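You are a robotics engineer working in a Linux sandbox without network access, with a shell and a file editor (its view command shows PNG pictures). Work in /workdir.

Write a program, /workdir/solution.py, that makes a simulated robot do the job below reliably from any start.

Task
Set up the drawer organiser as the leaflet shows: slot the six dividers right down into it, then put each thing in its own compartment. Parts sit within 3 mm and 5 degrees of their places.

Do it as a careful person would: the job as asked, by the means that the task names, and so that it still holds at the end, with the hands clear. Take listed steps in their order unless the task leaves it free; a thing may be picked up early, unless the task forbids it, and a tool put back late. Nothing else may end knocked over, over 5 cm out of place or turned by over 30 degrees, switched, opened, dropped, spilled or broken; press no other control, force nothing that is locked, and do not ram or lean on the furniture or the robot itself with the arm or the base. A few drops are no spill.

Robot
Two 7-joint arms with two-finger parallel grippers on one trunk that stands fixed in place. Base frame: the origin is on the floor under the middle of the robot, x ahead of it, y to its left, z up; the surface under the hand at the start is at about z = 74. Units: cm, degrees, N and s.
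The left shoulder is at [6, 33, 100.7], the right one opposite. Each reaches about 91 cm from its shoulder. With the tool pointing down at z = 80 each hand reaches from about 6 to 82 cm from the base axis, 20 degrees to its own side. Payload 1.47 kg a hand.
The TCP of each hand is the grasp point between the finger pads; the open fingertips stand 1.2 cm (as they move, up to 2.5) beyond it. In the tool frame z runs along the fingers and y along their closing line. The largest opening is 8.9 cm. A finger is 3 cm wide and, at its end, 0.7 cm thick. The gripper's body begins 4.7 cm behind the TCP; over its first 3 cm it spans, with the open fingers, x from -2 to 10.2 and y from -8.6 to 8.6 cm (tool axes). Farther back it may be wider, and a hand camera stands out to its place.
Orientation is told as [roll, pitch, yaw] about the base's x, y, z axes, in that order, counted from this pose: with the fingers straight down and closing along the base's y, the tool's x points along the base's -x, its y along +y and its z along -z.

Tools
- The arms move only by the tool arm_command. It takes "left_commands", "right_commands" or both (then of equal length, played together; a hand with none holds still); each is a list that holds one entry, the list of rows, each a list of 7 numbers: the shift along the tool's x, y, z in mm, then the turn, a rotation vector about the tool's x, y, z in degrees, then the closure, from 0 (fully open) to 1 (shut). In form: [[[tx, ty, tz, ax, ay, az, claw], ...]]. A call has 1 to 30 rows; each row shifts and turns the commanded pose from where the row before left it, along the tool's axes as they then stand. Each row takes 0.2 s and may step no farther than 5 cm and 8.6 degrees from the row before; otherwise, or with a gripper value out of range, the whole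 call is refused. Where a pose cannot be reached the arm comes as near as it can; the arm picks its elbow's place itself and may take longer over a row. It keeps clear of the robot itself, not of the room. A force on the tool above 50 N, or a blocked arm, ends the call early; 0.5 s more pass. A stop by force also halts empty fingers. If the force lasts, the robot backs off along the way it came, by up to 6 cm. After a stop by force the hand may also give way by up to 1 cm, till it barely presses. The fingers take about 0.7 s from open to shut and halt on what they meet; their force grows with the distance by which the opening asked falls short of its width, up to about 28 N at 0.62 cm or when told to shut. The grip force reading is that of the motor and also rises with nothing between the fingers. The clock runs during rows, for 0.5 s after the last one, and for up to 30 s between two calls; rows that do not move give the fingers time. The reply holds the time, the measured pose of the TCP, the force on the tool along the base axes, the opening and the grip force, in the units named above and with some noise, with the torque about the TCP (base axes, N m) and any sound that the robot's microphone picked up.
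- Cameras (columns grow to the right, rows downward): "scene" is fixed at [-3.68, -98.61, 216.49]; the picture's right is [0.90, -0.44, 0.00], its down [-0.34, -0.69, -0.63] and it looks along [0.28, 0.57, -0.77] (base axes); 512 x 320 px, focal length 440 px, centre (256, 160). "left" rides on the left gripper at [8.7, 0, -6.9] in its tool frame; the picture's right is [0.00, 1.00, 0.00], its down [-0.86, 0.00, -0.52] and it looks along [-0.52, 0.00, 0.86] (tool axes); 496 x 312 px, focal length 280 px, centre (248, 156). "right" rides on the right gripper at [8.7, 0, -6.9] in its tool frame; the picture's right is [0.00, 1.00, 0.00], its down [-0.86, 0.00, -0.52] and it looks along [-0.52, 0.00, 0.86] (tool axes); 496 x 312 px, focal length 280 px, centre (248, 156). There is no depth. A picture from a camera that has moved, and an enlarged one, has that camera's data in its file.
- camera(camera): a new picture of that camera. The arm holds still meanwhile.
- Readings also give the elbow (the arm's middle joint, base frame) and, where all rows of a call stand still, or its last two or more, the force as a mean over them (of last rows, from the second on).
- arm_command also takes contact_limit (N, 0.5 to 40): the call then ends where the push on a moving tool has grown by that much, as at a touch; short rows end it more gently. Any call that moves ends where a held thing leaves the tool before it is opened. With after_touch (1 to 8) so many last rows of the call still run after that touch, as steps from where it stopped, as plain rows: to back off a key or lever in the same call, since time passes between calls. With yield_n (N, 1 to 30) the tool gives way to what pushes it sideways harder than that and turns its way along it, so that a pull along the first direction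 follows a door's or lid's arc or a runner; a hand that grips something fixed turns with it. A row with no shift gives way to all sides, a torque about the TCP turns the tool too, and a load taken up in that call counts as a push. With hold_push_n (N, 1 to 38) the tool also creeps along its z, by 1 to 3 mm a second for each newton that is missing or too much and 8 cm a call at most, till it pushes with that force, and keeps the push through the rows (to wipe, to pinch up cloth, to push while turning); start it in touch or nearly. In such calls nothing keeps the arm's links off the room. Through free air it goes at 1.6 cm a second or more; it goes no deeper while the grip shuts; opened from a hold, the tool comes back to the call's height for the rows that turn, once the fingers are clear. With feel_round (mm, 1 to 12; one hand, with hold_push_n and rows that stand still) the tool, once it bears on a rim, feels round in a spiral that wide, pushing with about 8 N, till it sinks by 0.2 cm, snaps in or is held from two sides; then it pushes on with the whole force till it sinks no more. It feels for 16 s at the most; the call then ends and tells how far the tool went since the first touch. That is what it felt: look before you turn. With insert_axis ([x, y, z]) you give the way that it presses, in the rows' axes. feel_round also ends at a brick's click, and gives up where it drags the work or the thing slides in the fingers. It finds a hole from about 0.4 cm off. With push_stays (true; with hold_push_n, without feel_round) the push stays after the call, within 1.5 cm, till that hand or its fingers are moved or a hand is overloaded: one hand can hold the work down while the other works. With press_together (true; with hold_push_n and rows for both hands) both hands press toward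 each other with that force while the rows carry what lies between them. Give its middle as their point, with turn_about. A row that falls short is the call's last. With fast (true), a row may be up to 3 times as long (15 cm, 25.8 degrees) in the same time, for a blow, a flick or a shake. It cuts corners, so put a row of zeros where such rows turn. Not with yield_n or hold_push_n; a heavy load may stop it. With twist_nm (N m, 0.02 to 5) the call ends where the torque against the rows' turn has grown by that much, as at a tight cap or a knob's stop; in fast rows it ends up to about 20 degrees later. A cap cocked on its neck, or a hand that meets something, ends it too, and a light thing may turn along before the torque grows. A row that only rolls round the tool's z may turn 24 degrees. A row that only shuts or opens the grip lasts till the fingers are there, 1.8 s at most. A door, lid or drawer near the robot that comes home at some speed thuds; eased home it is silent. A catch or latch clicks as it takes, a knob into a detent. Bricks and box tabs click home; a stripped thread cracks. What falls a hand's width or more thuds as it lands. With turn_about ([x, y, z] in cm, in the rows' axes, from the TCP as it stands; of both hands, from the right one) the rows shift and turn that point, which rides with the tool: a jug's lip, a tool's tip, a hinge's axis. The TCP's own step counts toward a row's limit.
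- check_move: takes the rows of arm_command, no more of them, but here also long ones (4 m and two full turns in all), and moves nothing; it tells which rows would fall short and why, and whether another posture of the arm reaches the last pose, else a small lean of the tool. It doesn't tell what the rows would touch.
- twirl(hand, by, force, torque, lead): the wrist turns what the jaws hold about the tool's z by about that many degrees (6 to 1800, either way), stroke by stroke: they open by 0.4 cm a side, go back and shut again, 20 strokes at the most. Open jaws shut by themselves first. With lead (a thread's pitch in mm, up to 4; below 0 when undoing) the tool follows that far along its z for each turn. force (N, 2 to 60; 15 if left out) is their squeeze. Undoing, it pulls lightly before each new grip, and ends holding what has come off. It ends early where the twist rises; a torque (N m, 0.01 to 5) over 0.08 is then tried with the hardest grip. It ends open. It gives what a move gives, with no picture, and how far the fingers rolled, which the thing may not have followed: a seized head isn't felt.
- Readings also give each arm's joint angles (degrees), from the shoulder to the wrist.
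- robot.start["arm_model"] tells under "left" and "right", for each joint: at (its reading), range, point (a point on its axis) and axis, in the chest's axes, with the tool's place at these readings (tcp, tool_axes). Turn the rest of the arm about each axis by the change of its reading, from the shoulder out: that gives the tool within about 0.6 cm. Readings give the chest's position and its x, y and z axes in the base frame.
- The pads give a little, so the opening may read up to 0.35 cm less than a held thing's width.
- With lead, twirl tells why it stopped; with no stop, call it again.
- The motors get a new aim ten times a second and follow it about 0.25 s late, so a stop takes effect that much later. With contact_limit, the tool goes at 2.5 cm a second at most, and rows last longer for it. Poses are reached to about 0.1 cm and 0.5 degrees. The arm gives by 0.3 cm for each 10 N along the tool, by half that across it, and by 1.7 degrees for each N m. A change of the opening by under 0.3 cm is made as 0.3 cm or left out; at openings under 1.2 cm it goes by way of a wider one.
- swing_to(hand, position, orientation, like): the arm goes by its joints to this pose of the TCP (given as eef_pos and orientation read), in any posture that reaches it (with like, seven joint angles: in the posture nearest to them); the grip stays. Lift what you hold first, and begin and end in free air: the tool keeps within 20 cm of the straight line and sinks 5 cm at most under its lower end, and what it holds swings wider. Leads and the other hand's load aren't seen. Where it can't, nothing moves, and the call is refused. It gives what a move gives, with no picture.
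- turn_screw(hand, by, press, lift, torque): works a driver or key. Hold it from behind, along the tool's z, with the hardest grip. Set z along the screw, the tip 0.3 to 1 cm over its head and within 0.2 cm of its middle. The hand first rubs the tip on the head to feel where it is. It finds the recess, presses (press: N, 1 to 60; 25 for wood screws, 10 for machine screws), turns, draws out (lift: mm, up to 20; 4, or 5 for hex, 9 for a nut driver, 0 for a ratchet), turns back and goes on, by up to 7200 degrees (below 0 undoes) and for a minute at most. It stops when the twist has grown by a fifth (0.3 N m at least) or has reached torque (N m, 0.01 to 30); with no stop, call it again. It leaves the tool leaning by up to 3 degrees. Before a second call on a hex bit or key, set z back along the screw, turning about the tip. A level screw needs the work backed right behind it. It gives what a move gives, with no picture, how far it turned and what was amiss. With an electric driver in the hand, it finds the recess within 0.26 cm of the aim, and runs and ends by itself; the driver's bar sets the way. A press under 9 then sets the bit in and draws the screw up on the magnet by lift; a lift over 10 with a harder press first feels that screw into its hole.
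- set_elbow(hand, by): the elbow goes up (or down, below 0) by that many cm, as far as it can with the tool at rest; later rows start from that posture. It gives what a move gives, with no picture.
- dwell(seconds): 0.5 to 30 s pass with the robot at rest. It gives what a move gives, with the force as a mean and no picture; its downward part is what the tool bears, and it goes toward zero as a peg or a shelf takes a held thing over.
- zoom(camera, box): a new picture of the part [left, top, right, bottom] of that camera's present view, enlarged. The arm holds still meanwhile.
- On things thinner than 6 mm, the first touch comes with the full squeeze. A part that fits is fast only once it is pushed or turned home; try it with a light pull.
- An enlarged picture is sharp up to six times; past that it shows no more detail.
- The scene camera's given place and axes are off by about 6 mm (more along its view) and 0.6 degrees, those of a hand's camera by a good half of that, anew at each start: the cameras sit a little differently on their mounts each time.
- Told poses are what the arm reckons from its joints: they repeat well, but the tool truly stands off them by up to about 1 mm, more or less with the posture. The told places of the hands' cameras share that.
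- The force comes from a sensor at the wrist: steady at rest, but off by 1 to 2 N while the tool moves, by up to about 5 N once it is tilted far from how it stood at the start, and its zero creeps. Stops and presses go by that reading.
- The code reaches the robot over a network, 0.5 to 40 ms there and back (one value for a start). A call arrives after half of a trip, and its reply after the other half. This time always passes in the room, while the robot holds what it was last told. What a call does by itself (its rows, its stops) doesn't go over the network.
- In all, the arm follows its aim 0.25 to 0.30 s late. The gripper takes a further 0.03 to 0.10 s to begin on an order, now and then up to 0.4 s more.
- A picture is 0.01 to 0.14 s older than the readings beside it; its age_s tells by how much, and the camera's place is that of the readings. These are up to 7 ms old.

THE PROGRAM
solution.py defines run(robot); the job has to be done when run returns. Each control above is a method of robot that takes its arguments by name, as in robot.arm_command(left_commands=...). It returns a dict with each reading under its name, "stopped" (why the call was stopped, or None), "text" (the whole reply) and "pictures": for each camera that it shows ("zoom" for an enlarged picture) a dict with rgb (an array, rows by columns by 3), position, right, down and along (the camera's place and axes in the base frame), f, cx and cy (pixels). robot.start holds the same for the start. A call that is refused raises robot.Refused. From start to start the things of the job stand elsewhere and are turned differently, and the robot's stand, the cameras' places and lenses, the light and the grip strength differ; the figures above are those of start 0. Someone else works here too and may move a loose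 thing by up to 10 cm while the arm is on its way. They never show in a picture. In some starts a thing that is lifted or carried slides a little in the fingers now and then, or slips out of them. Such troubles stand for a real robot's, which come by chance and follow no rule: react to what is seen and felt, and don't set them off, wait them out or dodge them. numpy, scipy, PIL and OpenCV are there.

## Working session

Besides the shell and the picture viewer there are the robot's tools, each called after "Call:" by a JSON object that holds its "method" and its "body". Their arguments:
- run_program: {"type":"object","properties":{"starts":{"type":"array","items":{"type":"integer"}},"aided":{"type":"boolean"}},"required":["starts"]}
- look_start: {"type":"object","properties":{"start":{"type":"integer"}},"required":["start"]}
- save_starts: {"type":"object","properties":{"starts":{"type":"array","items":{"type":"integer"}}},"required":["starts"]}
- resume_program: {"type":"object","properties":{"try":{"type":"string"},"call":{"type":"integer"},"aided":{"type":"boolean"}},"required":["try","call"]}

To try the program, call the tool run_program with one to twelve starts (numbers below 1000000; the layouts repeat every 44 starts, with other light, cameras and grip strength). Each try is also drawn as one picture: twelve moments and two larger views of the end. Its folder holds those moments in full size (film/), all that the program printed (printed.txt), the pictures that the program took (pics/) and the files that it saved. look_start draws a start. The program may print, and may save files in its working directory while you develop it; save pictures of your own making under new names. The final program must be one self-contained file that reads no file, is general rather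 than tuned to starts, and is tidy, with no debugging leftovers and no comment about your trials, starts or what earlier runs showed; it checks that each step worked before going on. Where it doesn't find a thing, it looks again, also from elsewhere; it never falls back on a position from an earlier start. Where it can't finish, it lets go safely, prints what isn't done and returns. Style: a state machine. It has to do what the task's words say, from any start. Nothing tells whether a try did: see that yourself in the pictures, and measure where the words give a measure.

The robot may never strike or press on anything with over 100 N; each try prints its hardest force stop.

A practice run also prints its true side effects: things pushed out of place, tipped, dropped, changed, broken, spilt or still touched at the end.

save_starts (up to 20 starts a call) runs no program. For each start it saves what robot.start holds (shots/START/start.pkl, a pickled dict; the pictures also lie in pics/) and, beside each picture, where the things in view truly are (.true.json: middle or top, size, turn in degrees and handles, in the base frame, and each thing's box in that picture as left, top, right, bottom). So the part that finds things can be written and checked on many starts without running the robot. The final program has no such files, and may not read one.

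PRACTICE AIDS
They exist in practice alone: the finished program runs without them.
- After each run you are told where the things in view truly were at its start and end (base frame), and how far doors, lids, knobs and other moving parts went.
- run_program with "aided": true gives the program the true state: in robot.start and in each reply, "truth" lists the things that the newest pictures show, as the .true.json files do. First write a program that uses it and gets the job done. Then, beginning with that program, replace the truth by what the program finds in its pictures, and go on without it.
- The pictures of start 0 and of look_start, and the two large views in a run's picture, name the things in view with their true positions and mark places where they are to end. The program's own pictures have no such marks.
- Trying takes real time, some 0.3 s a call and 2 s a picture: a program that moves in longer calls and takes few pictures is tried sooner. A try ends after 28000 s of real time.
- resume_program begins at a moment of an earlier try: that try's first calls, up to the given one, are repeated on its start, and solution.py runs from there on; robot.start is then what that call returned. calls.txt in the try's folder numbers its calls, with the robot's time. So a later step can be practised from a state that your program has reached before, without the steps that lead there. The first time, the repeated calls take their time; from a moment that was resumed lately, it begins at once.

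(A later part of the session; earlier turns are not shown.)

```bash
cd /workdir && cat rp.py; cat src/d_vision.py
```

```text
from lib import *
class Run:
    def __init__(s,name):
        s.R=pickle.load(open(glob.glob(f'/workdir/runs/{name}/rec.pkl')[0],'rb')); s.cache={}
    def bodies(s,bs): return [(eval(n,vars(S)),f) for n,f in bs]
    def view(s,ref):
        no,cam,cov=ref; d=s.R['views'][no]
        pic=dict(rgb=cv2.imdecode(d['png'],1),f=d['f'],cx=d['centre'][0]+.5,cy=d['centre'][1]+.5,right=cam[:3,0],down=cam[:3,1],along=cam[:3,2])
        v=View(pic,d['tool'][:3,3],d['opening'],np.zeros(6)); v.tool=d['tool']; v.camera=cam; v.eye=cam[:3,3]; v.covers=s.bodies(cov); v.truth=d['truth']; v.call=d['call']
        return v
    def get(s,i):
        t,vs,k,frame,spans,others,pivot,res,sup=s.R['fits'][i]
        return dict(type=t,views=[s.view(v) for v in vs],kind=getattr(S,k),frame=frame,spans=spans,others=s.bodies(others),pivot=pivot,res=res,support=sup)
    def redo(s,i,**kw):
        g={**s.get(i),**kw}
        if g['type']=='fit': return fit(g['views'],g['kind'],g['frame'],g['spans'],g['others'],g['pivot'])
        return search(g['views'],g['kind'],g['frame'],*g['spans'],g['others'])
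    def show(s,i,scale=1.5,k=0,gamma=.8,res=None,extra=()):
        g=s.get(i); v=g['views'][k]
        im=draw(v,[(g['kind'].solids,g['res'] if res is None else res)],scale,others=v.covers+g['others'],gamma=gamma)
        for j in extra:
            h=s.get(j); im=draw(v,[(h['kind'].solids,h['res'])],scale,col=(255,0,255),im=im,others=v.covers+h['others'])
        cv2.putText(im,f"f{i} {g['kind'].name} {g['support']:.2f}",(3,14),0,.5,(255,255,0)); return im
def tr(v,kind,frame):
    S.TRUTH[:]=v.truth; return truth(kind,frame)
if __name__=='__main__':
    ims=[]; sc=1.5
    for a in sys.argv[1:]:
        if a.startswith('x'): sc=float(a[1:])
        elif '_' in a: r=Run(a)
        else:
            p=[int(b) for b in a.split('+')]; ims.append(r.show(p[0],sc,extra=p[1:]))
    tile(ims,int(3.05/sc))


# ---------------------------------------------------------------- seeing

CAMERA_TILT = 31.14
CAMERA_MOUNT = pose((8.676, 0, -6.928), pitch=-CAMERA_TILT) @ pose(yaw=90)
STEP = 0.5


class View:
    """A hand camera's picture with the tool's pose and the error of the camera's mount."""

    def __init__(self, picture, tcp, opening, mount_error):
        self.rgb = np.asarray(picture['rgb'], np.float32)[..., :3] / 255
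        self.lab = cv2.cvtColor(self.rgb, cv2.COLOR_RGB2Lab)
        self.size = np.array(self.rgb.shape[1::-1])
        self.focal, self.centre = picture['f'], np.array([picture['cx'], picture['cy']]) - 0.5
        axes = Rotation.from_matrix(np.column_stack([picture['right'], picture['down'], picture['along']]))
        self.tool = pose_of(axes.as_matrix() @ CAMERA_MOUNT[:3, :3].T, tcp)
        self.opening = opening
        self.covers = [(FINGER, self.tool @ frame) for frame in finger_frames(opening)]
        self.likenesses = {}
        self.mount(mount_error)

    def mount(self, error):
        self.camera = self.tool @ twist(error) @ CAMERA_MOUNT
        self.eye = self.camera[:3, 3]

    def shift(self, correction):
        self.camera = correction @ self.camera
        self.eye = self.camera[:3, 3]

    def project(self, points):
        local = (points - self.eye) @ self.camera[:3, :3]
        return local[..., :2] / np.maximum(local[..., 2:], 0.5) * self.focal + self.centre

    def inside(self, pixels, margin=2):
        return ((pixels >= margin) & (pixels <= self.size - 1 - margin)).all(-1)

    def hidden(self, points, bodies, margin):
        out = np.zeros(len(points), bool)
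        for solids, frame in bodies:
            back = inv(frame)
            local, eye = put(back, points), put(back, self.eye)
            for solid in solids:
                out |= solid.hides(local, eye, margin)
        return out

    def sample(self, image, pixels):
        flat = pixels.reshape(len(pixels), -1, 2).astype(np.float32)
        out = cv2.remap(image, flat, None, cv2.INTER_LINEAR, borderMode=cv2.BORDER_REPLICATE)
        return out.reshape(pixels.shape[:-1] + image.shape[2:])

    def likeness(self, tint):
        """How well each pixel has the tint, from 0 to 1. In glare a colour fades toward white, which counts for less."""
        if tint not in self.likenesses:
            soft = cv2.GaussianBlur(self.rgb, (0, 0), 0.6)
            logs, bright, full = np.log(soft + 0.047), self.rgb.max(2), np.array([tint.red, tint.blue])
            colour = logs[..., ::2] - logs[..., 1:2]
            left = np.clip(colour @ full / (full @ full), np.interp(soft.max(2), (0.9, 0.96), (1, 0.1)), 1)
            off = np.linalg.norm(colour - left[..., None] * full, axis=2)
            spread = (0.12 + 0.12 * np.hypot(tint.red, tint.blue + 0.15)) * (0.35 + 0.65 * left)
            lit = np.clip(2.5 * bright / max(tint.darkest, 1e-3) - 1.5, 0, 1) * np.clip(3 - 2 * bright / tint.brightest, 0, 1)
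            self.likenesses[tint] = (np.exp(-0.5 * (off / spread) ** 2) * lit * (0.6 + 0.4 * left)).astype(np.float32)
        return self.likenesses[tint]

    def free_pixels(self):
        """1 where nothing of the hands is in the way."""
        free = np.zeros(self.size[::-1], np.float32)
        free[3:-3, 3:-3] = 1
        for solids, frame in self.covers:
            for solid in solids:
                hull = cv2.convexHull(self.project(put(frame, solid.points)).clip(-3000, 3000).astype(np.int32))
                cv2.fillConvexPoly(free, hull, 0)
        return cv2.erode(free, np.ones((7, 7)))


def outline(view, solids, frame, others):
    """Points of a shape (in its own frame) that show as edges, with their outward normals in the picture."""
    eye = put(inv(frame), view.eye)
    found, normals = [np.zeros((0, 3))], [np.zeros((0, 2))]
    for solid in solids:
        sight = eye - solid.points[0]
        if solid.normal is not None and sight @ solid.normal < 0.25 * norm(sight):
            continue
        world = put(frame, solid.points)
        depth = (world - view.eye) @ view.camera[:3, 2]
        if depth.min() < 1:
            continue
        pixels = view.project(world)
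        first = cv2.convexHull(pixels.astype(np.float32), returnPoints=False).ravel()
        second = np.roll(first, -1)
        along = pixels[second] - pixels[first]
        length = np.maximum(np.linalg.norm(along, axis=1), 1e-6)
        ends = np.cumsum(length)
        marks = np.arange(1.0, ends[-1], np.clip(ends[-1] / 130, 3.0, 6.0))
        if len(first) <= 6:
            marks = np.concatenate([marks, *[(ends - share * length)[length > 2.5] for share in (0.35, 0.5, 0.65)]])
        edge = np.searchsorted(ends, marks)
        share = 1 - (ends[edge] - marks) / length[edge]
        a, b = first[edge], second[edge]
        share = (share / depth[b] / (share / depth[b] + (1 - share) / depth[a]))[:, None]
        points = solid.points[a] * (1 - share) + solid.points[b] * share
        keep = ~view.hidden(put(frame, points), [([other for other in solids if other is not solid], frame)], -0.06)
        found.append(points[keep])
        normals.append((along[edge, ::-1] * [1, -1] / length[edge, None])[keep] * (-1 if solid.hole else 1))
    points, normals = np.vstack(found), np.vstack(normals)
    world = put(frame, points)
    keep = view.inside(view.project(world)) & ~view.hidden(world, others, 0.12)
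    return points[keep], normals[keep]


def edge_strength(view, pixels, normals, tint, reach):
    """How sharply the colour changes at offsets along each normal, and how well the tint ends there."""
    offsets = np.arange(-reach - 2, reach + 2 + STEP / 2, STEP)
    line = pixels[:, None] + normals[:, None] * offsets[:, None]
    beside = (normals[:, ::-1] * [1, -1])[:, None, None] * np.array([-1.2, 0, 1.2])[:, None]
    colours = view.sample(view.lab, line[:, :, None] + beside).mean(2)
    slope = gaussian_filter1d(colours, 0.8 / STEP, axis=1, order=1) / STEP
    alike, trim = view.sample(view.likeness(tint), line), int(2 / STEP)
    ends = 0.3 + 0.7 * alike[:, :-2 * trim] * (1 - 0.7 * alike[:, 2 * trim:])
    return np.linalg.norm(slope, axis=2)[:, trim:-trim], ends


def nearest_edges(view, pixels, normals, tint, reach):
    """The offset of the best edge near each point, and a weight from 0 (none) to 1 (clear)."""
    strength, ends = edge_strength(view, pixels, normals, tint, reach)
    offsets = np.linspace(-reach, reach, strength.shape[1])[1:-1]
    before, here, after = strength[:, :-2], strength[:, 1:-1], strength[:, 2:]
    weight = np.where((here >= before) & (here > after), here ** 2 / (here ** 2 + 1.5 ** 2), 0)
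    best = (weight * np.sqrt(here) * ends[:, 1:-1] * np.exp(-2 * (offsets / reach) ** 2)).argmax(1)
    before, here, after, weight = (a[np.arange(len(best)), best] for a in (before, here, after, weight))
    fine = 0.5 * (before - after) / np.minimum(before - 2 * here + after, -1e-6)
    return offsets[best] + STEP * np.clip(fine, -0.5, 0.5), weight


@dataclass
class Fit:
    """A pose, with the share of the outline that lies on edges, counted for the way in which it is held least."""
    frame: np.ndarray
    support: float = 0.0
    points: int = 0

    def good(self, support=0.4):
        return self.points >= 30 and self.support >= support


def best_cell(strengths, ends, slopes, spans, reach):
    """Try a grid of changes of pose and give the one that lays the outline on the most edges."""
    swing = np.percentile(np.abs(slopes), 85, axis=0) * spans
    ways = np.argsort(-swing)[:3]
    pitch = max(1.0, (np.prod(2 * swing[ways] + 1) / 25000) ** (1 / 3))
    counts = 2 * np.round(swing[ways] / pitch).astype(int) + 1
    grid = np.array(list(itertools.product(*[np.linspace(-1, 1, n) * (n > 1) for n in counts])))
    score = gaussian_filter1d(ends * strengths / (strengths + 4), 0.5 * pitch / STEP, axis=1)
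    score -= 0.5 * gaussian_filter1d(score, 4 * pitch / STEP, axis=1)
    total = np.zeros(len(grid))
    moves = (grid * spans[ways]).astype(np.float32)
    for row, slope in zip(score, slopes[:, ways].astype(np.float32)):
        total += row.take(((moves @ slope + reach) / STEP + 0.5).astype(int), mode='clip')
    change = np.zeros(6)
    change[ways] = moves[(total * (1 - 0.04 * (grid ** 2).sum(1))).argmax()]
    return change


def fit(views, kind, frame, spans, others=(), pivot=None):
    """Lay a shape's outline on the pictures' edges.

    The spans tell how far it may shift and turn along each axis of the pivot (its own frame if none).
    """
    spans = np.asarray(spans, float)
    free = np.flatnonzero(spans)
    pivot = frame if pivot is None else pivot
    local = inv(pivot) @ frame
    change, result = np.zeros(6), Fit(frame)
    for reach in (None, 3.0, 2.5, 2.0, 2.0):
        frame = pivot @ twist(change) @ local
        seen = []
        for view in views:
            points, normals = outline(view, kind.solids, frame, [*others, *view.covers])
            if len(points):
                pixels = view.project(put(frame, points))
                slopes = np.zeros((len(points), 6))
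                for way in free:
                    nudged = pivot @ twist(change + 0.01 * np.eye(6)[way]) @ local
                    slopes[:, way] = ((view.project(put(nudged, points)) - pixels) * normals).sum(1) / 0.01
                seen.append((view, pixels, normals, slopes))
        if sum(len(item[1]) for item in seen) < 12:
            return Fit(frame)
        slopes = np.vstack([item[3] for item in seen])
        if reach is None:
            reach = float(np.ceil(min(np.percentile(np.abs(slopes) @ spans, 90), 90))) + 2
            edges = np.hstack([edge_strength(*item[:3], kind.tint, reach) for item in seen])
            change = best_cell(*edges, slopes, spans, reach)
            continue
        offsets, clear = np.hstack([nearest_edges(*item[:3], kind.tint, reach) for item in seen])
        slopes, step, pull = slopes[:, free], np.zeros(len(free)), 1 / spans[free] ** 2
        for _ in range(5):
            weights = clear / (1 + ((offsets - slopes @ step) / (0.3 * reach)) ** 2) ** 2
            normal = slopes.T @ (slopes * weights[:, None]) + np.diag(pull)
            step = np.linalg.solve(normal, slopes.T @ (weights * offsets) - pull * change[free])
        change[free] += step
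        met = clear * np.exp(-((offsets - slopes @ step) / 1.3) ** 4)
        support = (met @ slopes ** 2 / ((slopes ** 2).sum(0) + 1e-9)).min()
        result = Fit(pivot @ twist(change) @ local, float(support), len(offsets))
    return result


CELL = 0.2


def top_maps(views, tint, plane):
    """The tint's likeness and the edges' direction (as a doubled angle) on a level plane, as a mean of the views."""
    total, count = np.zeros((3, *plane.shape[:2]), np.float32), np.zeros(plane.shape[:2], np.float32)
    for view in views:
        pixels = view.project(plane)
        sight = view.eye - plane
        seen = view.sample(view.free_pixels(), pixels) * (sight[..., 2] > 0.8 * np.hypot(sight[..., 0], sight[..., 1]))
        if seen.any():
            lab = view.sample(view.lab, pixels)
            dx, dy = cv2.Sobel(lab, -1, 0, 1) / 8, cv2.Sobel(lab, -1, 1, 0) / 8
            xx, yy, xy = (dx * dx).sum(2), (dy * dy).sum(2), (dx * dy).sum(2)
            scale = 1 / (xx + yy + 2.0 ** 2)
            total += seen * np.array([view.sample(view.likeness(tint), pixels), (xx - yy) * scale, 2 * xy * scale])
            count += seen
    return total / (count + 0.3)


def templates(mark, yaw):
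    """What top_maps shows of an outline: its colour against the surroundings, and its edges.

    For a thin strip, edges that run on past its ends count against it.
    """
    half_size = mark.points.max(0)
    longer = mark.points * [1 + 3 * (half_size[1] < 0.5) / half_size[0], 1, 1]
    half = np.ceil(np.abs(put(pose(yaw=yaw), longer)).max(0)[:2] / CELL).astype(int) + 6
    drawn = []
    for points in (mark.points, longer):
        fill = np.zeros(4 * (2 * half + 1), np.float32)
        corners = put(pose(yaw=yaw), points)[:, :2] / CELL + half
        cv2.fillConvexPoly(fill, np.round((corners + 0.5)[:, ::-1] * 4 - 0.5).astype(np.int32), 1)
        fill = cv2.resize(fill, None, fx=0.25, fy=0.25, interpolation=cv2.INTER_AREA)
        dx, dy = cv2.Sobel(fill, -1, 0, 1), cv2.Sobel(fill, -1, 1, 0)
        drawn.append(np.array([fill, dx * dx - dy * dy, 2 * dx * dy, dx * dx + dy * dy]))
    own, beyond = drawn[0], drawn[1] - drawn[0]
    around = cv2.dilate(own[0], np.ones((9, 9))) - own[0]
    return own[0] / own[0].sum() - 0.5 * around / around.sum(), *(own[1:3] - 1.5 * beyond[1:3]) / own[3].sum()


def search(views, kind, area, level, yaws, others=(), count=30):
    """The likeliest fits of a part that stands on a level within an area, away from the other bodies."""
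    xs, ys = np.arange(*area[:2], CELL), np.arange(*area[2:], CELL)
    plane = np.dstack(np.broadcast_arrays(xs[:, None], ys, level + kind.mark.points[0, 2]))
    maps = top_maps(views, kind.tint, plane)
    for solids, frame in others:
        shadow = np.vstack([put(frame, solid.points) for solid in solids])[:, :2]
        taken = np.zeros(plane.shape[:2], np.uint8)
        cv2.fillConvexPoly(taken, cv2.convexHull(np.round((shadow - plane[0, 0, :2]) / CELL)[:, ::-1].astype(np.int32)), 1)
        maps[:, cv2.dilate(taken, np.ones((3, 3))) > 0] = 0
    scores = []
    for yaw in yaws:
        colour, *edges = [cv2.filter2D(image, -1, template, borderType=cv2.BORDER_CONSTANT)
                          for image, template in zip(maps, templates(kind.mark, yaw))]
        scores.append(np.maximum(colour, 0) ** 0.7 * np.maximum(sum(edges), 0))
    score, turn, found = np.max(scores, axis=0), np.argmax(scores, axis=0), []
    for _ in range(count):
        cell = np.unravel_index(score.argmax(), score.shape)
        if found and score[cell] * 0.8 < max(rough * result.support for rough, result in found):
            break
        spin = 0 if kind.period == 0 else min(8, 40 / kind.size[0])
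        guess = pose((*plane[cell][:2], level), yaws[turn[cell]])
        found.append((float(score[cell]), fit(views, kind, guess, (0.5, 0.5, 0, 0, 0, spin), others)))
        score[np.hypot(xs[:, None] - xs[cell[0]], ys - ys[cell[1]]) < 3] = 0
    return sorted(found, key=lambda item: -item[0] * item[1].support)
```

```bash
cd /workdir && OMP_NUM_THREADS=1 python rp.py 031_start223 220 221 237 238 && ls -la pics/v.png
```

```text
-rw-r--r-- 1 agent agent 2018974 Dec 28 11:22 pics/v.png
```

View /workdir/pics/v.png

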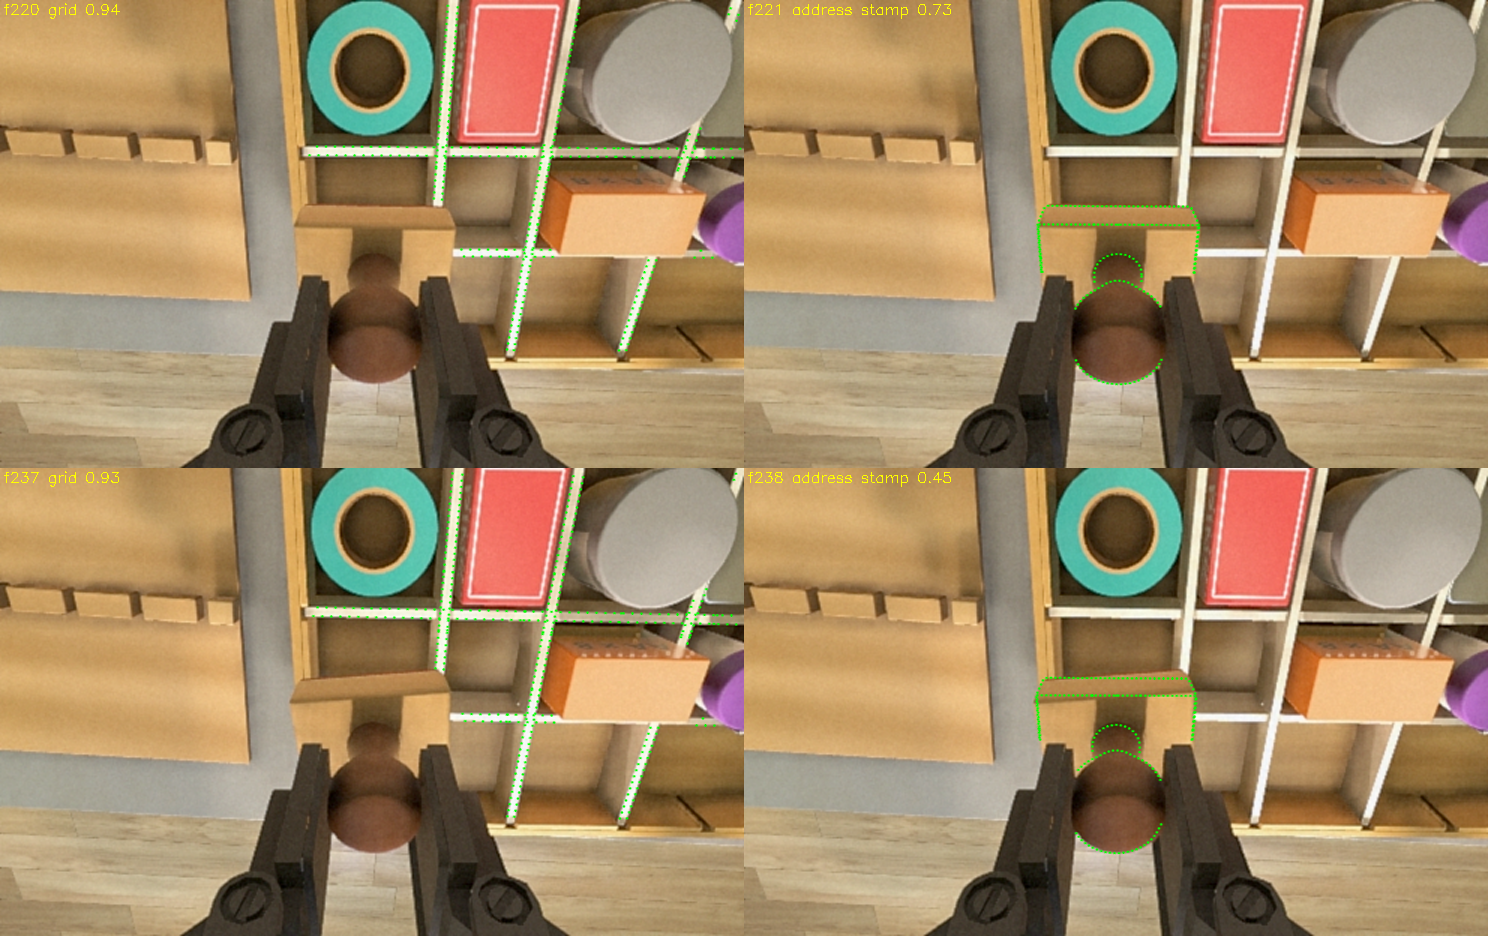

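```bash
cd /workdir && OMP_NUM_THREADS=1 python rp.py 031_start223 222 239 258 318 && grep -h "slide" runs/031*/log.txt runs/025*/log.txt | awk '{print $5}' | sort -n | awk '{a[NR]=$1} END{print NR; for(i=1;i<=25;i++) printf "%s ", a[i]; print ""}'; grep -n "address stamp" runs/031_start223/log.txt | cut -c1-220 | tail -12
```

```text
696
0.16 0.17 0.17 0.18 0.26 0.27 0.32 0.33 0.39 0.41 0.41 0.42 0.43 0.44 0.44 0.45 0.45 0.45 0.46 0.46 0.47 0.47 0.48 0.48 0.48 
688:c708 f329 == DECIDE address stamp 1355.70 wall 1108
690:c708 f329 == PICK address stamp 1355.70 wall 1109
692:c711 f330 above address stamp high fit(<58.99 -34.92 74.47|0.0 -0.0 114.95> s0.84 n215) [0.01 0.00 0.00] TRUE-[0.01 -0.08 -0.07] yaw 0 tilt 0
693:c713 f331 above address stamp low fit(<58.99 -34.94 74.47|0.0 -0.0 114.84> s0.81 n236) [-0.00 -0.02 0.00] TRUE-[0.01 -0.06 -0.07] yaw 0 tilt 0
696:c716 f331 == PLACE address stamp 1379.10 wall 1121
703:c726 f334 == CHECK address stamp 1399.20 wall 1138
706:c729 f337 checked address stamp right  <-0.00 -0.02 0.00|0.0 0.0 0.02> off <-0.00 -0.02 0.00|0.0 0.0 0.02> [0.67 0.67] 206 TRUE-[0.04 0.02 0.00] yaw 0 tilt 0
707:c729 f337 == CHOOSE address stamp 1403.20 wall 1140
708:c729 f337 == INSPECT address stamp 1403.20 wall 1140
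721:c735 f347 final address stamp <0.02 -0.04 -0.00|0.0 0.0 -0.09> 0.80 TRUE-[0.00 -0.03 0.00] yaw 0 tilt 0
727:c735 f352 == CHOOSE address stamp 1412.30 wall 1149
728:c735 f352 == FINISH address stamp 1412.30 wall 1149
```

View /workdir/pics/v.png

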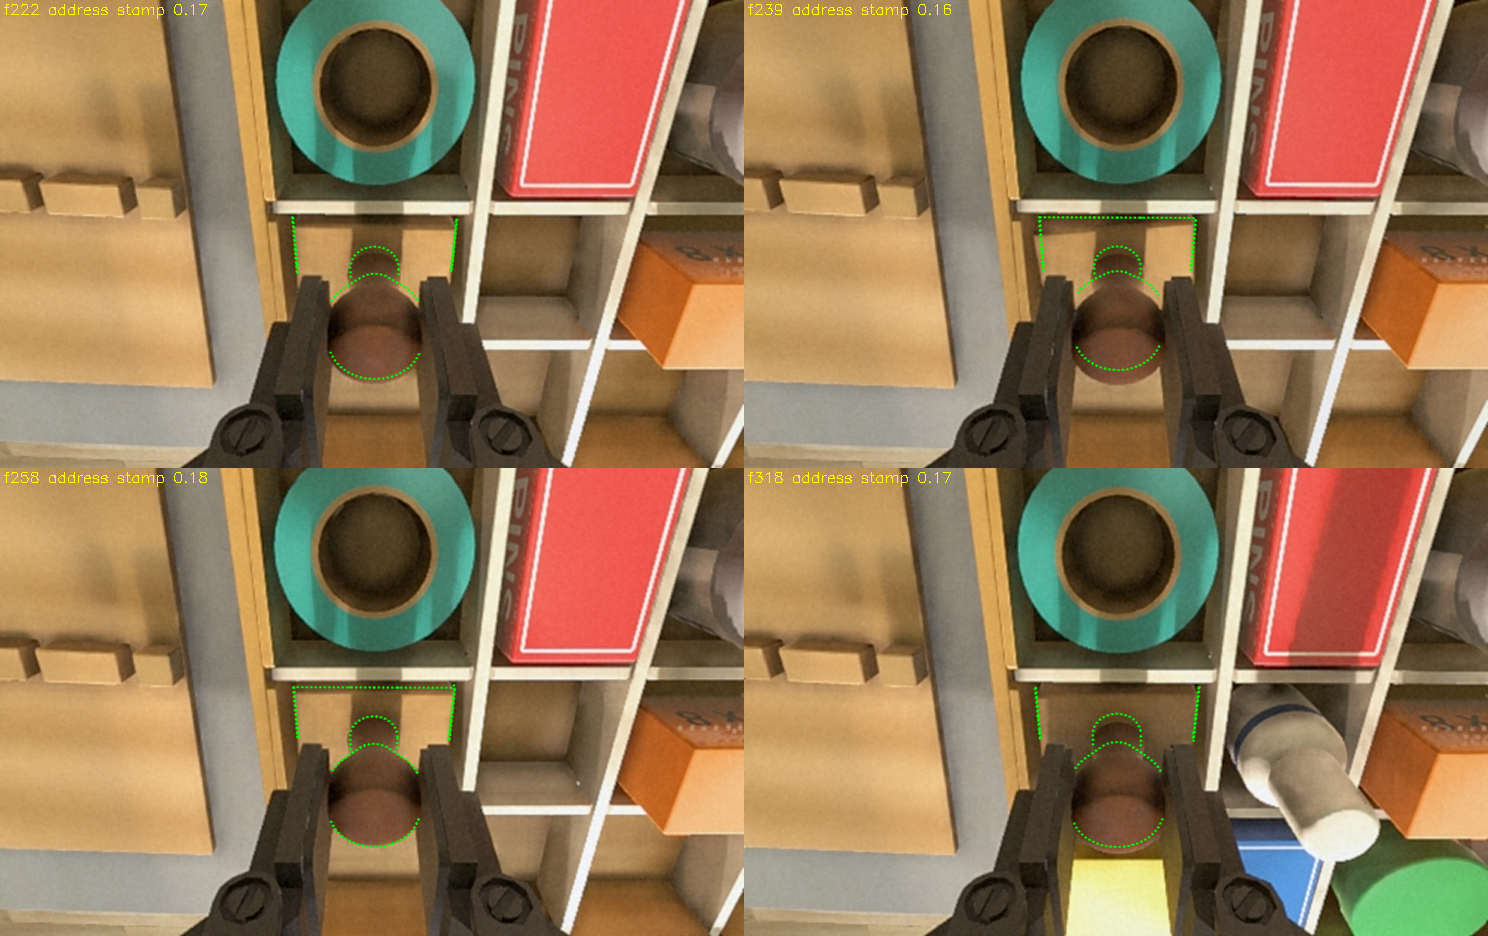

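```bash
cd /workdir && cat src/f_arm.py
```

```text
# ---------------------------------------------------------------- the arms

SAFE, HIGH = TABLE + 12.0, TABLE + 21.0
REACH = 63.3


class Trouble(Exception):
    """A step did not go as planned."""


def tool_pose(q):
    """The pose of tool coordinates: x, y, z, yaw (not wrapped), pitch and roll."""
    return pose(q[:3], *q[3:]) @ FINGERS_DOWN


def coordinates(tool, near_yaw):
    roll, pitch, yaw = Rotation.from_matrix((tool @ FINGERS_DOWN)[:3, :3]).as_euler('xyz', degrees=True)
    return np.r_[tool[:3, 3], near_yaw + wrap(yaw - near_yaw), pitch, roll]


def raised(q, by):
    return q + [0, 0, by, 0, 0, 0]


def at_least(q, z):
    return raised(q, max(0.0, z - q[2]))


def backed(q, by):
    """So much higher, by a way on which the pads stay in their planes."""
    across = tool_pose(q)[:3, 1]
    way = UP - across[2] * across
    return q + np.r_[by * way / way[2], 0, 0, 0]


def withdrawn(q, by):
    """So far back along the fingers."""
    return q - np.r_[by * tool_pose(q)[:3, 2], 0, 0, 0]


def camera_stand(eye, yaw, slant):
    """The tool coordinates that put the camera at a point, looking along a heading and slanted from plumb."""
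    q = np.r_[eye, yaw, CAMERA_TILT - slant, 0]
    q[:3] -= tool_pose(q)[:3, :3] @ CAMERA_MOUNT[:3, 3]
    return q


class Link:
    """The robot's controls, with the newest readings."""

    def __init__(self, robot):
        self.robot, self.readings = robot, dict(robot.start)

    def call(self, control, **arguments):
        try:
            reply = getattr(self.robot, control)(**arguments)
        except self.robot.Refused as refusal:
            raise Trouble(f'{control} was refused: {refusal}')
        self.readings.update(reply)
        return reply


class Arm:
    """One arm with its gripper and camera. Its bias is what it reckons too much against the other."""

    def __init__(self, link, name):
        self.link, self.name, self.side = link, name, 1 if name == 'left' else -1
        self.shoulder = np.add(link.readings['chest position'], link.readings['arm_model'][name]['point'][0])
        self.bias, self.mount_error, self.claw = np.zeros(3), np.zeros(6), 0.0
        self.rest = np.array([32, 46 * self.side, 104, 90 * self.side, 0, 0], float)

    def read(self, what):
        return np.array(self.link.readings[f'{self.name}_{what}'], float)

    def tool(self):
        return pose(self.read('eef_pos') - self.bias, *self.read('orientation')[::-1]) @ FINGERS_DOWN

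    def where(self):
        return coordinates(self.tool(), self.middle_yaw(self.read('eef_pos')) + self.side * self.read('joint angles')[6])

    def is_at(self, q, shift=0.5, turn=2.0):
        error = q - self.where()
        return norm(error[:3]) <= shift and norm(error[3:]) <= turn

    def opening(self):
        return float(self.read('width'))

    def holds(self):
        """Whether something keeps the fingers from the opening that was asked."""
        return self.opening() > (1 - self.claw) * OPEN + 0.2

    def middle_yaw(self, point):
        """The tool's yaw at a point with the last joint in the middle of its range."""
        return np.degrees(np.arctan2(point[1] - self.shoulder[1], point[0] - self.shoulder[0])) + 180 * self.side

    def reaches(self, q):
        """Whether the wrist, which circles the tool's axis, comes within the arm's length of the shoulder."""
        along_tool = put(inv(tool_pose(q)), self.shoulder) + [0, 0, 24.7]
        return np.hypot(along_tool[2], norm(along_tool[:2]) - 7.6) < REACH

    def within_reach(self, q):
        """The pose, drawn back toward the shoulder as far as need be."""
        q = q.copy()
        for _ in range(60):
            if not self.reaches(q):
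                q[:3] += (self.shoulder - q[:3]) / norm(self.shoulder - q[:3])
        return q

    def move(self, *stops, step=3.5, limit=None):
        """Go straight from stop to stop, easing in and out. Gives the reason if the move ended early."""
        path = [self.where()]
        for stop in stops:
            start, way = path[-1], stop - path[-1]
            span = max(norm(way[:3]) / step, norm(way[3:]) / min(7.5, 5 * step))
            if span > 1e-3:
                count = int(np.ceil(span)) + 2 * (span > 1)
                shares = np.cumsum([min(k + 1, count - k, 3) for k in range(count)])
                path += [start + way * share / shares[-1] for share in shares]
        path += [path[-1]] * 2
        steps = [inv(tool_pose(a)) @ tool_pose(b) for a, b in zip(path, path[1:])]
        rows = [[*(10 * s[:3, 3]), *Rotation.from_matrix(s[:3, :3]).as_rotvec(degrees=True), self.claw] for s in steps]
        options = {} if limit is None else {'contact_limit': limit}
        for first in range(0, len(rows), 30):
            chunk = np.round(rows[first:first + 30], 5).tolist()
            stopped = self.link.call('arm_command', **{f'{self.name}_commands': [chunk]}, **options)['stopped']
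            if stopped:
                note(self.name, 'STOPPED', stopped, self.where(), 'F', self.read('contact_force'), 'M', self.read('moment'), 'w', self.opening())  #dbg
                return stopped
        return None

    def go(self, *stops, **options):
        stopped = self.move(*stops, **options)
        if stopped:
            raise Trouble(f'the {self.name} hand was stopped: {stopped}')

    def rise(self, by, step=0.5):
        self.go(raised(self.where(), by), step=step)

    def travel(self, target, height=SAFE, step=3.5):
        """Go up to a safe height, across (drawn in where the straight way is out of reach) and on to the target."""
        across = np.linspace(at_least(self.where(), height), at_least(target, height), 7)
        detour = [self.within_reach(q) for q in across[1:-1] if not self.reaches(q)]
        self.go(across[0], *detour, across[-1], target, step=step)
        note(self.name, 'at', self.where(), 'err', self.where() - target, self.read('joint angles').astype(int), 'elbow', self.read('elbow').astype(int))  #dbg
        if not self.is_at(target):
            self.go(target, step=step)
        if not self.is_at(target):
            raise Trouble(f'the {self.name} hand did not get to its place')

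    def settle(self, target, shift=0.06, turn=0.5, tries=4):
        """Nudge the hand till its readings are the target's: the joints stick on small steps."""
        for _ in range(tries):
            error = target - self.where()
            if norm(error[:2]) <= shift and abs(error[2]) <= 0.1 and abs(error[3]) <= turn and norm(error[4:]) <= 2 * turn:
                break
            self.go(target)
        note('   settled', _, target - self.where())  #dbg

    def press(self, push, idle, steps, step):
        """Go down in small steps till the force is so much above the idle one. Tells whether it got there."""
        for _ in range(steps):
            self.move(raised(self.where(), -step), step=step, limit=8)
            note('   press', self.where(), 'F', self.read('contact_force') - idle)  #dbg
            if (self.read('contact_force') - idle)[2] > push:
                return True
        return False

    def grip(self, opening):
        self.claw = float(np.clip(1 - opening / OPEN, 0, 1))
        self.link.call('arm_command', **{f'{self.name}_commands': [[[0, 0, 0, 0, 0, 0, self.claw]] * 3]})

    def open(self):
        if self.claw > 0:
            self.grip(OPEN)

    def let_go(self, opening):
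        self.grip(opening)
        self.go(raised(self.where(), 2.0), at_least(raised(self.where(), 2.0), SAFE), step=2.0)

    def back_away(self):
        self.grip(min(self.opening() + 1.2, OPEN))
        self.go(withdrawn(self.where(), 12), step=1.5, limit=10)
        self.park()

    def swing(self, q):
        """Go by the joints, to the posture with the elbow over the line of the arm. Where there is none, stay."""
        middle = self.middle_yaw(q)
        with suppress(Trouble):
            self.link.call('swing_to', hand=self.name, position=(q[:3] + self.bias).tolist(),
                           orientation=[q[5], q[4], wrap(q[3])],
                           like=[180 - self.side * middle, 0, 0, 110, 0, 70, self.side * (q[3] - middle)])
        note(self.name, 'swung', self.where() - q, self.read('joint angles').astype(int))  #dbg

    def fly(self, target):
        """Take the empty hand to a pose. On long straight moves the elbow would wander aside, so those are swings."""
        aside = abs(self.read('joint angles')[2])
        if aside > 45 or norm((target - self.where())[:2]) > 20:
            if self.where()[2] < HIGH - 1:
                self.go(at_least(self.where(), SAFE), self.within_reach(at_least(self.where(), HIGH)))
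            if aside > 70:
                self.swing(self.where())
            self.swing(self.within_reach(at_least(target, HIGH)))
        if not self.is_at(target, 0.2, 1):
            self.travel(target)

    def park(self):
        if not self.is_at(self.rest, 2, 5):
            self.fly(self.rest)

    def look(self, around=None):
        """A picture; with points, an enlarged one that just holds them."""
        if around is None:
            picture = self.link.call('camera', camera=self.name)['pictures'][self.name]
        else:
            whole = self.link.robot.start['pictures'][self.name]
            size = np.array(whole['rgb'].shape[1::-1])
            local = put(inv(self.tool() @ twist(self.mount_error) @ CAMERA_MOUNT), around)
            pixels = (local[:, :2] / local[:, 2:] * whole['f'] + size / 2).clip(0, size)
            half = size / 2 * np.clip((np.ptp(pixels, axis=0) / size).max() * 1.1, 1 / 3, 1)
            middle = ((pixels.min(0) + pixels.max(0)) / 2).clip(half, size - half)
            box = np.r_[middle - half, middle + half].tolist()
            picture = self.link.call('zoom', camera=self.name, box=box)['pictures']['zoom']
        return View(picture, self.read('eef_pos') - self.bias, self.opening(), self.mount_error)

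    def stand(self, eye, yaw, slant):
        """Bring the camera to a point, or as near as the arm gets."""
        q = self.within_reach(camera_stand(eye, yaw, slant))
        if not self.is_at(q, 1, 3):
            self.fly(q)

    def look_from(self, eye, yaw, slant, around=None):
        self.stand(eye, yaw, slant)
        return self.look(around)

    def look_round(self, point):
        """Pictures of a place from five sides, each as slanted as the arm's reach allows."""
        views = []
        for yaw in self.middle_yaw(point) - 10 * self.side + np.arange(-140, 141, 70):
            stands = [(point + 28 * (np.cos(np.radians(slant)) * UP - np.sin(np.radians(slant)) * heading(yaw)), yaw, slant + 3)
                      for slant in (38, 26, 14, 2, -10)]
            stand = next((stand for stand in stands if self.reaches(camera_stand(*stand))), stands[-1])
            with suppress(Trouble):
                views.append(self.look_from(*stand))
        return views
```

```bash
cd /workdir && cat src/a_head.py src/b_shapes.py src/c_kinds.py; cat ed.py build.py
```

```text
"""Set up the drawer organiser as its leaflet shows: six dividers, then fourteen things.

Units are cm, degrees and N. A pose is a 4x4 matrix. Every part is known by its shape; the hand
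cameras find it by its colour and outline, and the same outline fit tells how it lies in the fingers
and how it sits in the organiser. A state machine takes the parts in the leaflet's order.
"""
import copy
import itertools
from contextlib import suppress
from dataclasses import dataclass, field, replace
from enum import Enum, auto

import cv2
import numpy as np
from scipy.ndimage import gaussian_filter1d
from scipy.optimize import least_squares
from scipy.spatial.transform import Rotation


# ---------------------------------------------------------------- poses

def pose_of(turn, at):
    out = np.eye(4)
    out[:3, :3], out[:3, 3] = turn, at
    return out


def pose(at=(0, 0, 0), yaw=0.0, pitch=0.0, roll=0.0):
    return pose_of(Rotation.from_euler('xyz', [roll, pitch, yaw], degrees=True).as_matrix(), at)


def twist(six):
    """The pose of a shift (first three numbers) and a rotation vector (last three)."""
    return pose_of(Rotation.from_rotvec(six[3:6], degrees=True).as_matrix(), six[:3])


def righting(way):
    """The turn that makes a nearly upright way upright."""
    return twist(np.r_[0, 0, 0, np.degrees(np.cross(way, UP))])


def inv(frame):
    return np.linalg.inv(frame)


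def put(frame, points):
    return np.asarray(points, float) @ frame[:3, :3].T + frame[:3, 3]


def yaw_of(frame):
    return float(np.degrees(np.arctan2(frame[1, 0], frame[0, 0])))


def tilt_of(frame):
    return float(np.degrees(np.arccos(np.clip(frame[2, 2], -1, 1))))


def wrap(angle, period=360.0):
    return (angle + period / 2) % period - period / 2


def heading(angle):
    return np.array([np.cos(np.radians(angle)), np.sin(np.radians(angle)), 0.0])


def norm(vector):
    return float(np.linalg.norm(vector))


UP = np.array([0.0, 0.0, 1.0])
FINGERS_DOWN = np.diag([-1.0, 1.0, -1.0, 1.0])


# ---------------------------------------------------------------- shapes

def ring(a, b, z, corner=0.0):
    """A rectangle with half sizes a and b and round corners (a circle where corner = a = b)."""
    steps = 1 if corner <= 0 else 4 if corner < 0.7 else 13
    turns = np.concatenate([np.linspace(q, q + 1, steps) for q in range(4)]) * np.pi / 2
    signs = np.repeat([[1, 1], [-1, 1], [-1, -1], [1, -1]], steps, axis=0)
    flat = signs * [a - corner, b - corner] + corner * np.column_stack([np.cos(turns), np.sin(turns)])
    return np.column_stack([flat, np.full(len(flat), z)])


class Solid:
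    """A convex body, or (with a normal) the edges of a flat face. A hole has the part's colour outside."""

    WAYS = np.vstack([[np.array(way) / norm(way) for way in itertools.product((-1, 0, 1), repeat=3) if any(way)],
                      [heading(22.5 + 45 * k) for k in range(8)]])

    def __init__(self, points, normal=None, hole=False, ways=WAYS):
        self.points, self.normal, self.hole, self.ways = np.asarray(points, float), normal, hole, ways
        self.extent = (self.points @ ways.T).max(0)

    def moved(self, frame):
        normal = None if self.normal is None else frame[:3, :3] @ self.normal
        return Solid(put(frame, self.points), normal, self.hole, self.ways @ frame[:3, :3].T)

    def distance(self, points):
        return (points @ self.ways.T - self.extent).max(-1)

    def hides(self, points, eye, margin):
        """Which of the points the body, grown by the margin, hides from the eye."""
        if self.normal is not None:
            return np.zeros(len(points), bool)
        room = margin + self.extent - points @ self.ways.T
        rate = (eye - points) @ self.ways.T
        cross = room / np.where(np.abs(rate) < 1e-9, 1e-9, rate)
        enter = np.where(rate <= -1e-9, cross, 0).max(1)
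        return np.maximum(enter, 0) < np.where(rate > -1e-9, cross, 1).min(1)


def block(length, width, low, high, corner=0.0, bevel=0.0):
    rings = []
    for angle in np.radians([0, 30, 60, 90] if bevel else [0]):
        inset, rise = bevel * (1 - np.cos(angle)), bevel * (1 - np.sin(angle))
        for z in (low + rise, high - rise):
            rings.append(ring(length / 2 - inset, width / 2 - inset, z, max(corner, bevel) - inset))
    return Solid(np.vstack(rings))


def turned(*profile):
    """A body of revolution from (diameter, height) pairs."""
    return Solid(np.vstack([ring(d / 2, d / 2, z, d / 2) for d, z in profile]))


def face(length, width, z, corner=0.0, hole=False):
    return Solid(ring(length / 2, width / 2, z, corner), UP, hole)


def disc(diameter, z, hole=False):
    return face(diameter, diameter, z, diameter / 2, hole)


def carton(length, width, height):
    return [face(length, width, height), block(length, width, 0, height)]


def tub(diameter, height, lid):
    return [disc(diameter - 0.1, height), turned((diameter, height - lid), (diameter, height - 0.1)),
            turned((diameter - 0.2, 0.1), (diameter - 0.2, height - lid))]


OPEN = 8.88
ON_EDGE = pose(roll=90)
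FINGER = [block(2.8, 3.6, -0.2, 0.0, 0.25).moved(pose((0, 0, -1.93)) @ ON_EDGE),
          block(3.0, 3.8, -0.7, -0.2, 0.3).moved(pose((0, 0, -1.9)) @ ON_EDGE),
          block(1.5, 3.0, -1.25, -0.7, 0.4).moved(pose((0, 0, -2.35)) @ ON_EDGE),
          block(2.4, 4.0, -1.8, 0.0).moved(pose((0, 0, -5.7)) @ ON_EDGE)]


def tip_of(opening):
    """How far the fingertips stand beyond the TCP: the fingers swing on 5.5 cm links."""
    return float(np.sqrt(5.5 ** 2 - (opening / 2 - 0.895) ** 2) - 3.005)


def finger_frames(opening):
    return [pose((0, side * opening / 2, tip_of(opening)), yaw=90 - 90 * side) for side in (1, -1)]


# ---------------------------------------------------------------- the parts

@dataclass(frozen=True)
class Tint:
    """A colour as log(red / green) and log(blue / green), with the range of its brightness."""
    red: float
    blue: float
    darkest: float = 0.15
    brightest: float = 1.0


@dataclass(eq=False)
class Kind:
    """A part's shape, in a frame at the middle of its foot with x along its length."""
    name: str
    size: tuple
    tint: Tint
    solids: list
    period: float = 180.0      # the turn after which it looks the same; 0 for a round thing
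    depth: float = 1.2         # how far below its top the fingertips go
    grips: dict = None         # the width between the pads, by the tool's turn against the part
    mark: Solid = None         # the outline from above by which it is searched

    def __post_init__(self):
        length, width, height = self.size
        self.grips = self.grips or ({0: width, 90: length} if self.period == 180 else {0: width})
        self.mark = self.mark or self.solids[0]
        self.middle, self.corners = UP * height / 2, np.vstack([solid.points for solid in self.solids])

    def heights(self, frame):
        return put(frame, self.corners)[:, 2]


TABLE = 74.0
TRAY = 0.4
FLOOR = 0.5
RACK = 0.6
SHEET, BLADE, NOTCH, CHAMFER = 0.4, 2.8, 0.46, 0.15
COLUMN_LINES = (-8.0, -3.2, 3.2, 8.0)
ROW_LINES = (-2.6, 2.6)

WOOD, IVORY = Tint(0.2, -0.55), Tint(0.04, -0.19, 0.5)
ORGANISER = Kind('organiser', (30, 20, 3.6), WOOD, [block(30, 20, 0, 3.6, 0.1, 0.1)], mark=face(30, 20, 3.6))
WALLS = [block(*size, 0, 3.6).moved(pose(side * np.array(at))) for side in (-1, 1)
         for size, at in (((30, 0.8), (0, 9.6, 0)), ((0.8, 20), (14.6, 0, 0)))]


def divider(name, length, notches, notches_up, period=180.0):
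    cuts = sorted([-length / 2 + CHAMFER, length / 2 - CHAMFER] +
                  [x + side * (NOTCH / 2 + CHAMFER) for x in notches * notches_up for side in (-1, 1)])
    tops = [face(b - a, SHEET, BLADE).moved(pose(((a + b) / 2, 0, 0))) for a, b in zip(cuts[::2], cuts[1::2])]
    slits = [face(NOTCH, BLADE / 2, SHEET / 2, hole=True).moved(pose((x, 0, BLADE * (0.25 + 0.5 * notches_up)), roll=roll))
             for x in notches for roll in (-90, 90)]
    return Kind(name, (length, SHEET, BLADE), IVORY, [block(length, SHEET, 0, BLADE), *tops, *slits], period, 1.8,
                dict.fromkeys(np.arange(0, period, 180), SHEET), face(length, SHEET, BLADE))


LONG = divider('long divider', 28.9, COLUMN_LINES, True)
CROSS = divider('cross divider', 18.9, ROW_LINES, False)
SHORT = divider('short divider', 12.75, (-5.675, -0.475), False, 360.0)
DIVIDERS = (LONG, CROSS, SHORT)

TAPE = Kind('washi tape roll', (5.2, 5.2, 3.0), Tint(-0.84, -0.13),
            [disc(5.2, 3.0), turned((5.2, 0), (5.2, 3.0)), disc(3.15, 3.0, hole=True)], 0)
PRINTED_BOX = [*carton(5.6, 3.6, 3.4), face(5.02, 3.28, 3.4, hole=True), face(4.72, 2.98, 3.4)]
PINS = Kind('drawing pin box', (5.6, 3.6, 3.4), Tint(1.12, -0.18), PRINTED_BOX)
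BANDS = Kind('rubber band tub', (5.2, 5.2, 4.6), Tint(0.02, -0.12, 0.35), tub(5.2, 4.6, 0.9), 0, 1.3)
TIN = Kind('stamp tin', (5.7, 3.7, 2.4), Tint(0.03, -0.22, 0.3), [face(5.6, 3.6, 2.4, 0.45), block(5.7, 3.7, 0, 2.35, 0.5)],
           180, 0.8)
TWINE = Kind('twine spool', (5.0, 5.0, 4.6), Tint(0.24, -0.51, 0.3),
             [disc(4.9, 4.6), turned((5.0, 4.2), (5.0, 4.55)), turned((4.6, 0.4), (4.6, 4.2)),
              turned((5.0, 0), (5.0, 0.4))], 0, 1.3)
STAMP = Kind('address stamp', (5.2, 3.8, 5.8), Tint(0.26, -0.48),
             [face(5.1, 3.7, 1.9), block(5.2, 3.8, 0.3, 1.9, bevel=0.15), turned((1.6, 1.9), (1.4, 3.4)),
              turned((1.4, 3.4), (2.6, 4.6), (2.6, 5.3), (2.3, 5.65), (1.6, 5.8))],
             180, 1.7, dict.fromkeys(range(0, 180, 30), 2.6))
BOTTLE = Kind('correction fluid bottle', (3.2, 3.2, 6.6), Tint(0.01, -0.11, 0.6),
              [turned((3.2, 0.1), (3.2, 3.6), (2.2, 4.1)), turned((2.0, 4.1), (1.85, 6.6))], 0, 1.8, {0: 1.95}, disc(3.2, 3.4))
BATTERY = Kind('battery carton', (5.6, 3.0, 5.2), Tint(0.5, -0.82), carton(5.6, 3.0, 5.2), 180, 1.7)
PASTE = Kind('paste pot', (3.6, 3.6, 5.2), Tint(0.49, 0.55), tub(3.6, 5.2, 1.1), 0, 1.5)
RUBBER = Kind('block rubber', (5.2, 3.6, 2.0), Tint(0.46, -0.03), [block(5.2, 3.6, 0, 2.0, bevel=0.4)], 180, 1.1,
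              mark=face(5.2, 3.6, 1.6, 0.35))
MEMO = Kind('memo cube', (5.1, 5.1, 4.2), Tint(0.07, -0.95), carton(5.1, 5.1, 4.2), 90)
STAPLES = Kind('staple box', (5.6, 3.6, 3.4), Tint(-0.55, 0.41), PRINTED_BOX)
CLIPS = Kind('paper clip tub', (5.2, 5.2, 4.0), Tint(-0.69, -0.66), tub(5.2, 4.0, 0.9), 0)
PUNCH = Kind('hole punch', (9.8, 5.0, 4.4), Tint(0.04, -0.17, 0.0),
             [block(9.75, 4.8, 3.2, 4.4, bevel=0.4), block(9.8, 5.0, 0, 0.9, bevel=0.3), face(9.0, 4.2, 1.05)], 180, 1.3,
             {0: 4.8}, face(9.6, 4.6, 4.15, 0.35))

# The leaflet, step by step: each part with its place and turn in the organiser, whose x points to
# the robot's right and whose y points away from it. Within a step the low things come first, since
# the fingers need the room beside them.
LEAFLET = [
    (LONG, 0, 2.6, 0), (LONG, 0, -2.6, 0),
    (CROSS, -8, 0, 90), (CROSS, -3.2, 0, 90), (CROSS, 3.2, 0, 90),
    (SHORT, 8, 3.075, 90),
    (TIN, 5.6, 6, 90), (TAPE, -11.2, 6, 0), (PINS, -5.6, 6, 90), (TWINE, 11.2, 6, 0), (BANDS, 0, 6, 0),
    (RUBBER, 11.2, 0, 0), (PASTE, 5.6, 0, 0), (BATTERY, 0, 0, 0), (STAMP, -11.2, 0, 0), (BOTTLE, -5.6, 0, 0),
    (STAPLES, -5.6, -6, 90), (CLIPS, 0, -6, 0), (MEMO, -11.2, -6, 0), (PUNCH, 8.8, -6.08, 0)]
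# The things whose shape is the same either way up, with the heights at which their sides are paler than if upside down.
PALE = {PINS: (0.87, 2.0), STAPLES: (0.87, 2.0), BATTERY: (4.2,), PASTE: (1.0,), BANDS: (0.9,), CLIPS: (0.9,),
        TAPE: (), TIN: (), TWINE: (), RUBBER: (), MEMO: ()}
SEARCH_ORDER = [CROSS, LONG, SHORT, MEMO, STAPLES, PINS, CLIPS, PASTE, TAPE, BATTERY, RUBBER, TWINE, STAMP, BOTTLE,
                BANDS, TIN, PUNCH]
GRID = Kind('grid', ORGANISER.size, IVORY, [kind.mark.moved(pose((u, v, FLOOR), turn)) for kind, u, v, turn in LEAFLET[:6]])
def sub(p,*pairs):
    s=open(p).read()
    for a,b in pairs:
        assert s.count(a)==1,(p,a,s.count(a)); s=s.replace(a,b)
    open(p,'w').write(s)
def between(p,a,b,new):
    s=open(p).read(); assert s.count(a)==1,(a,s.count(a)); i=s.index(a); j=len(s) if b is None else s.index(b,i)
    open(p,'w').write(s[:i]+new+s[j:])
import glob,sys
src=''.join(open(f).read() for f in sorted(glob.glob('/workdir/src/*.py')))
if 'final' in sys.argv: out=''.join(l for l in src.splitlines(True) if '#dbg' not in l)
else: out=src+open('/workdir/dev_tail.py').read()+''.join(open(f).read() for f in sys.argv[1:])
open('/workdir/solution.py','w').write(out); compile(out,'solution.py','exec'); print(len(out.splitlines()),'lines')
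```

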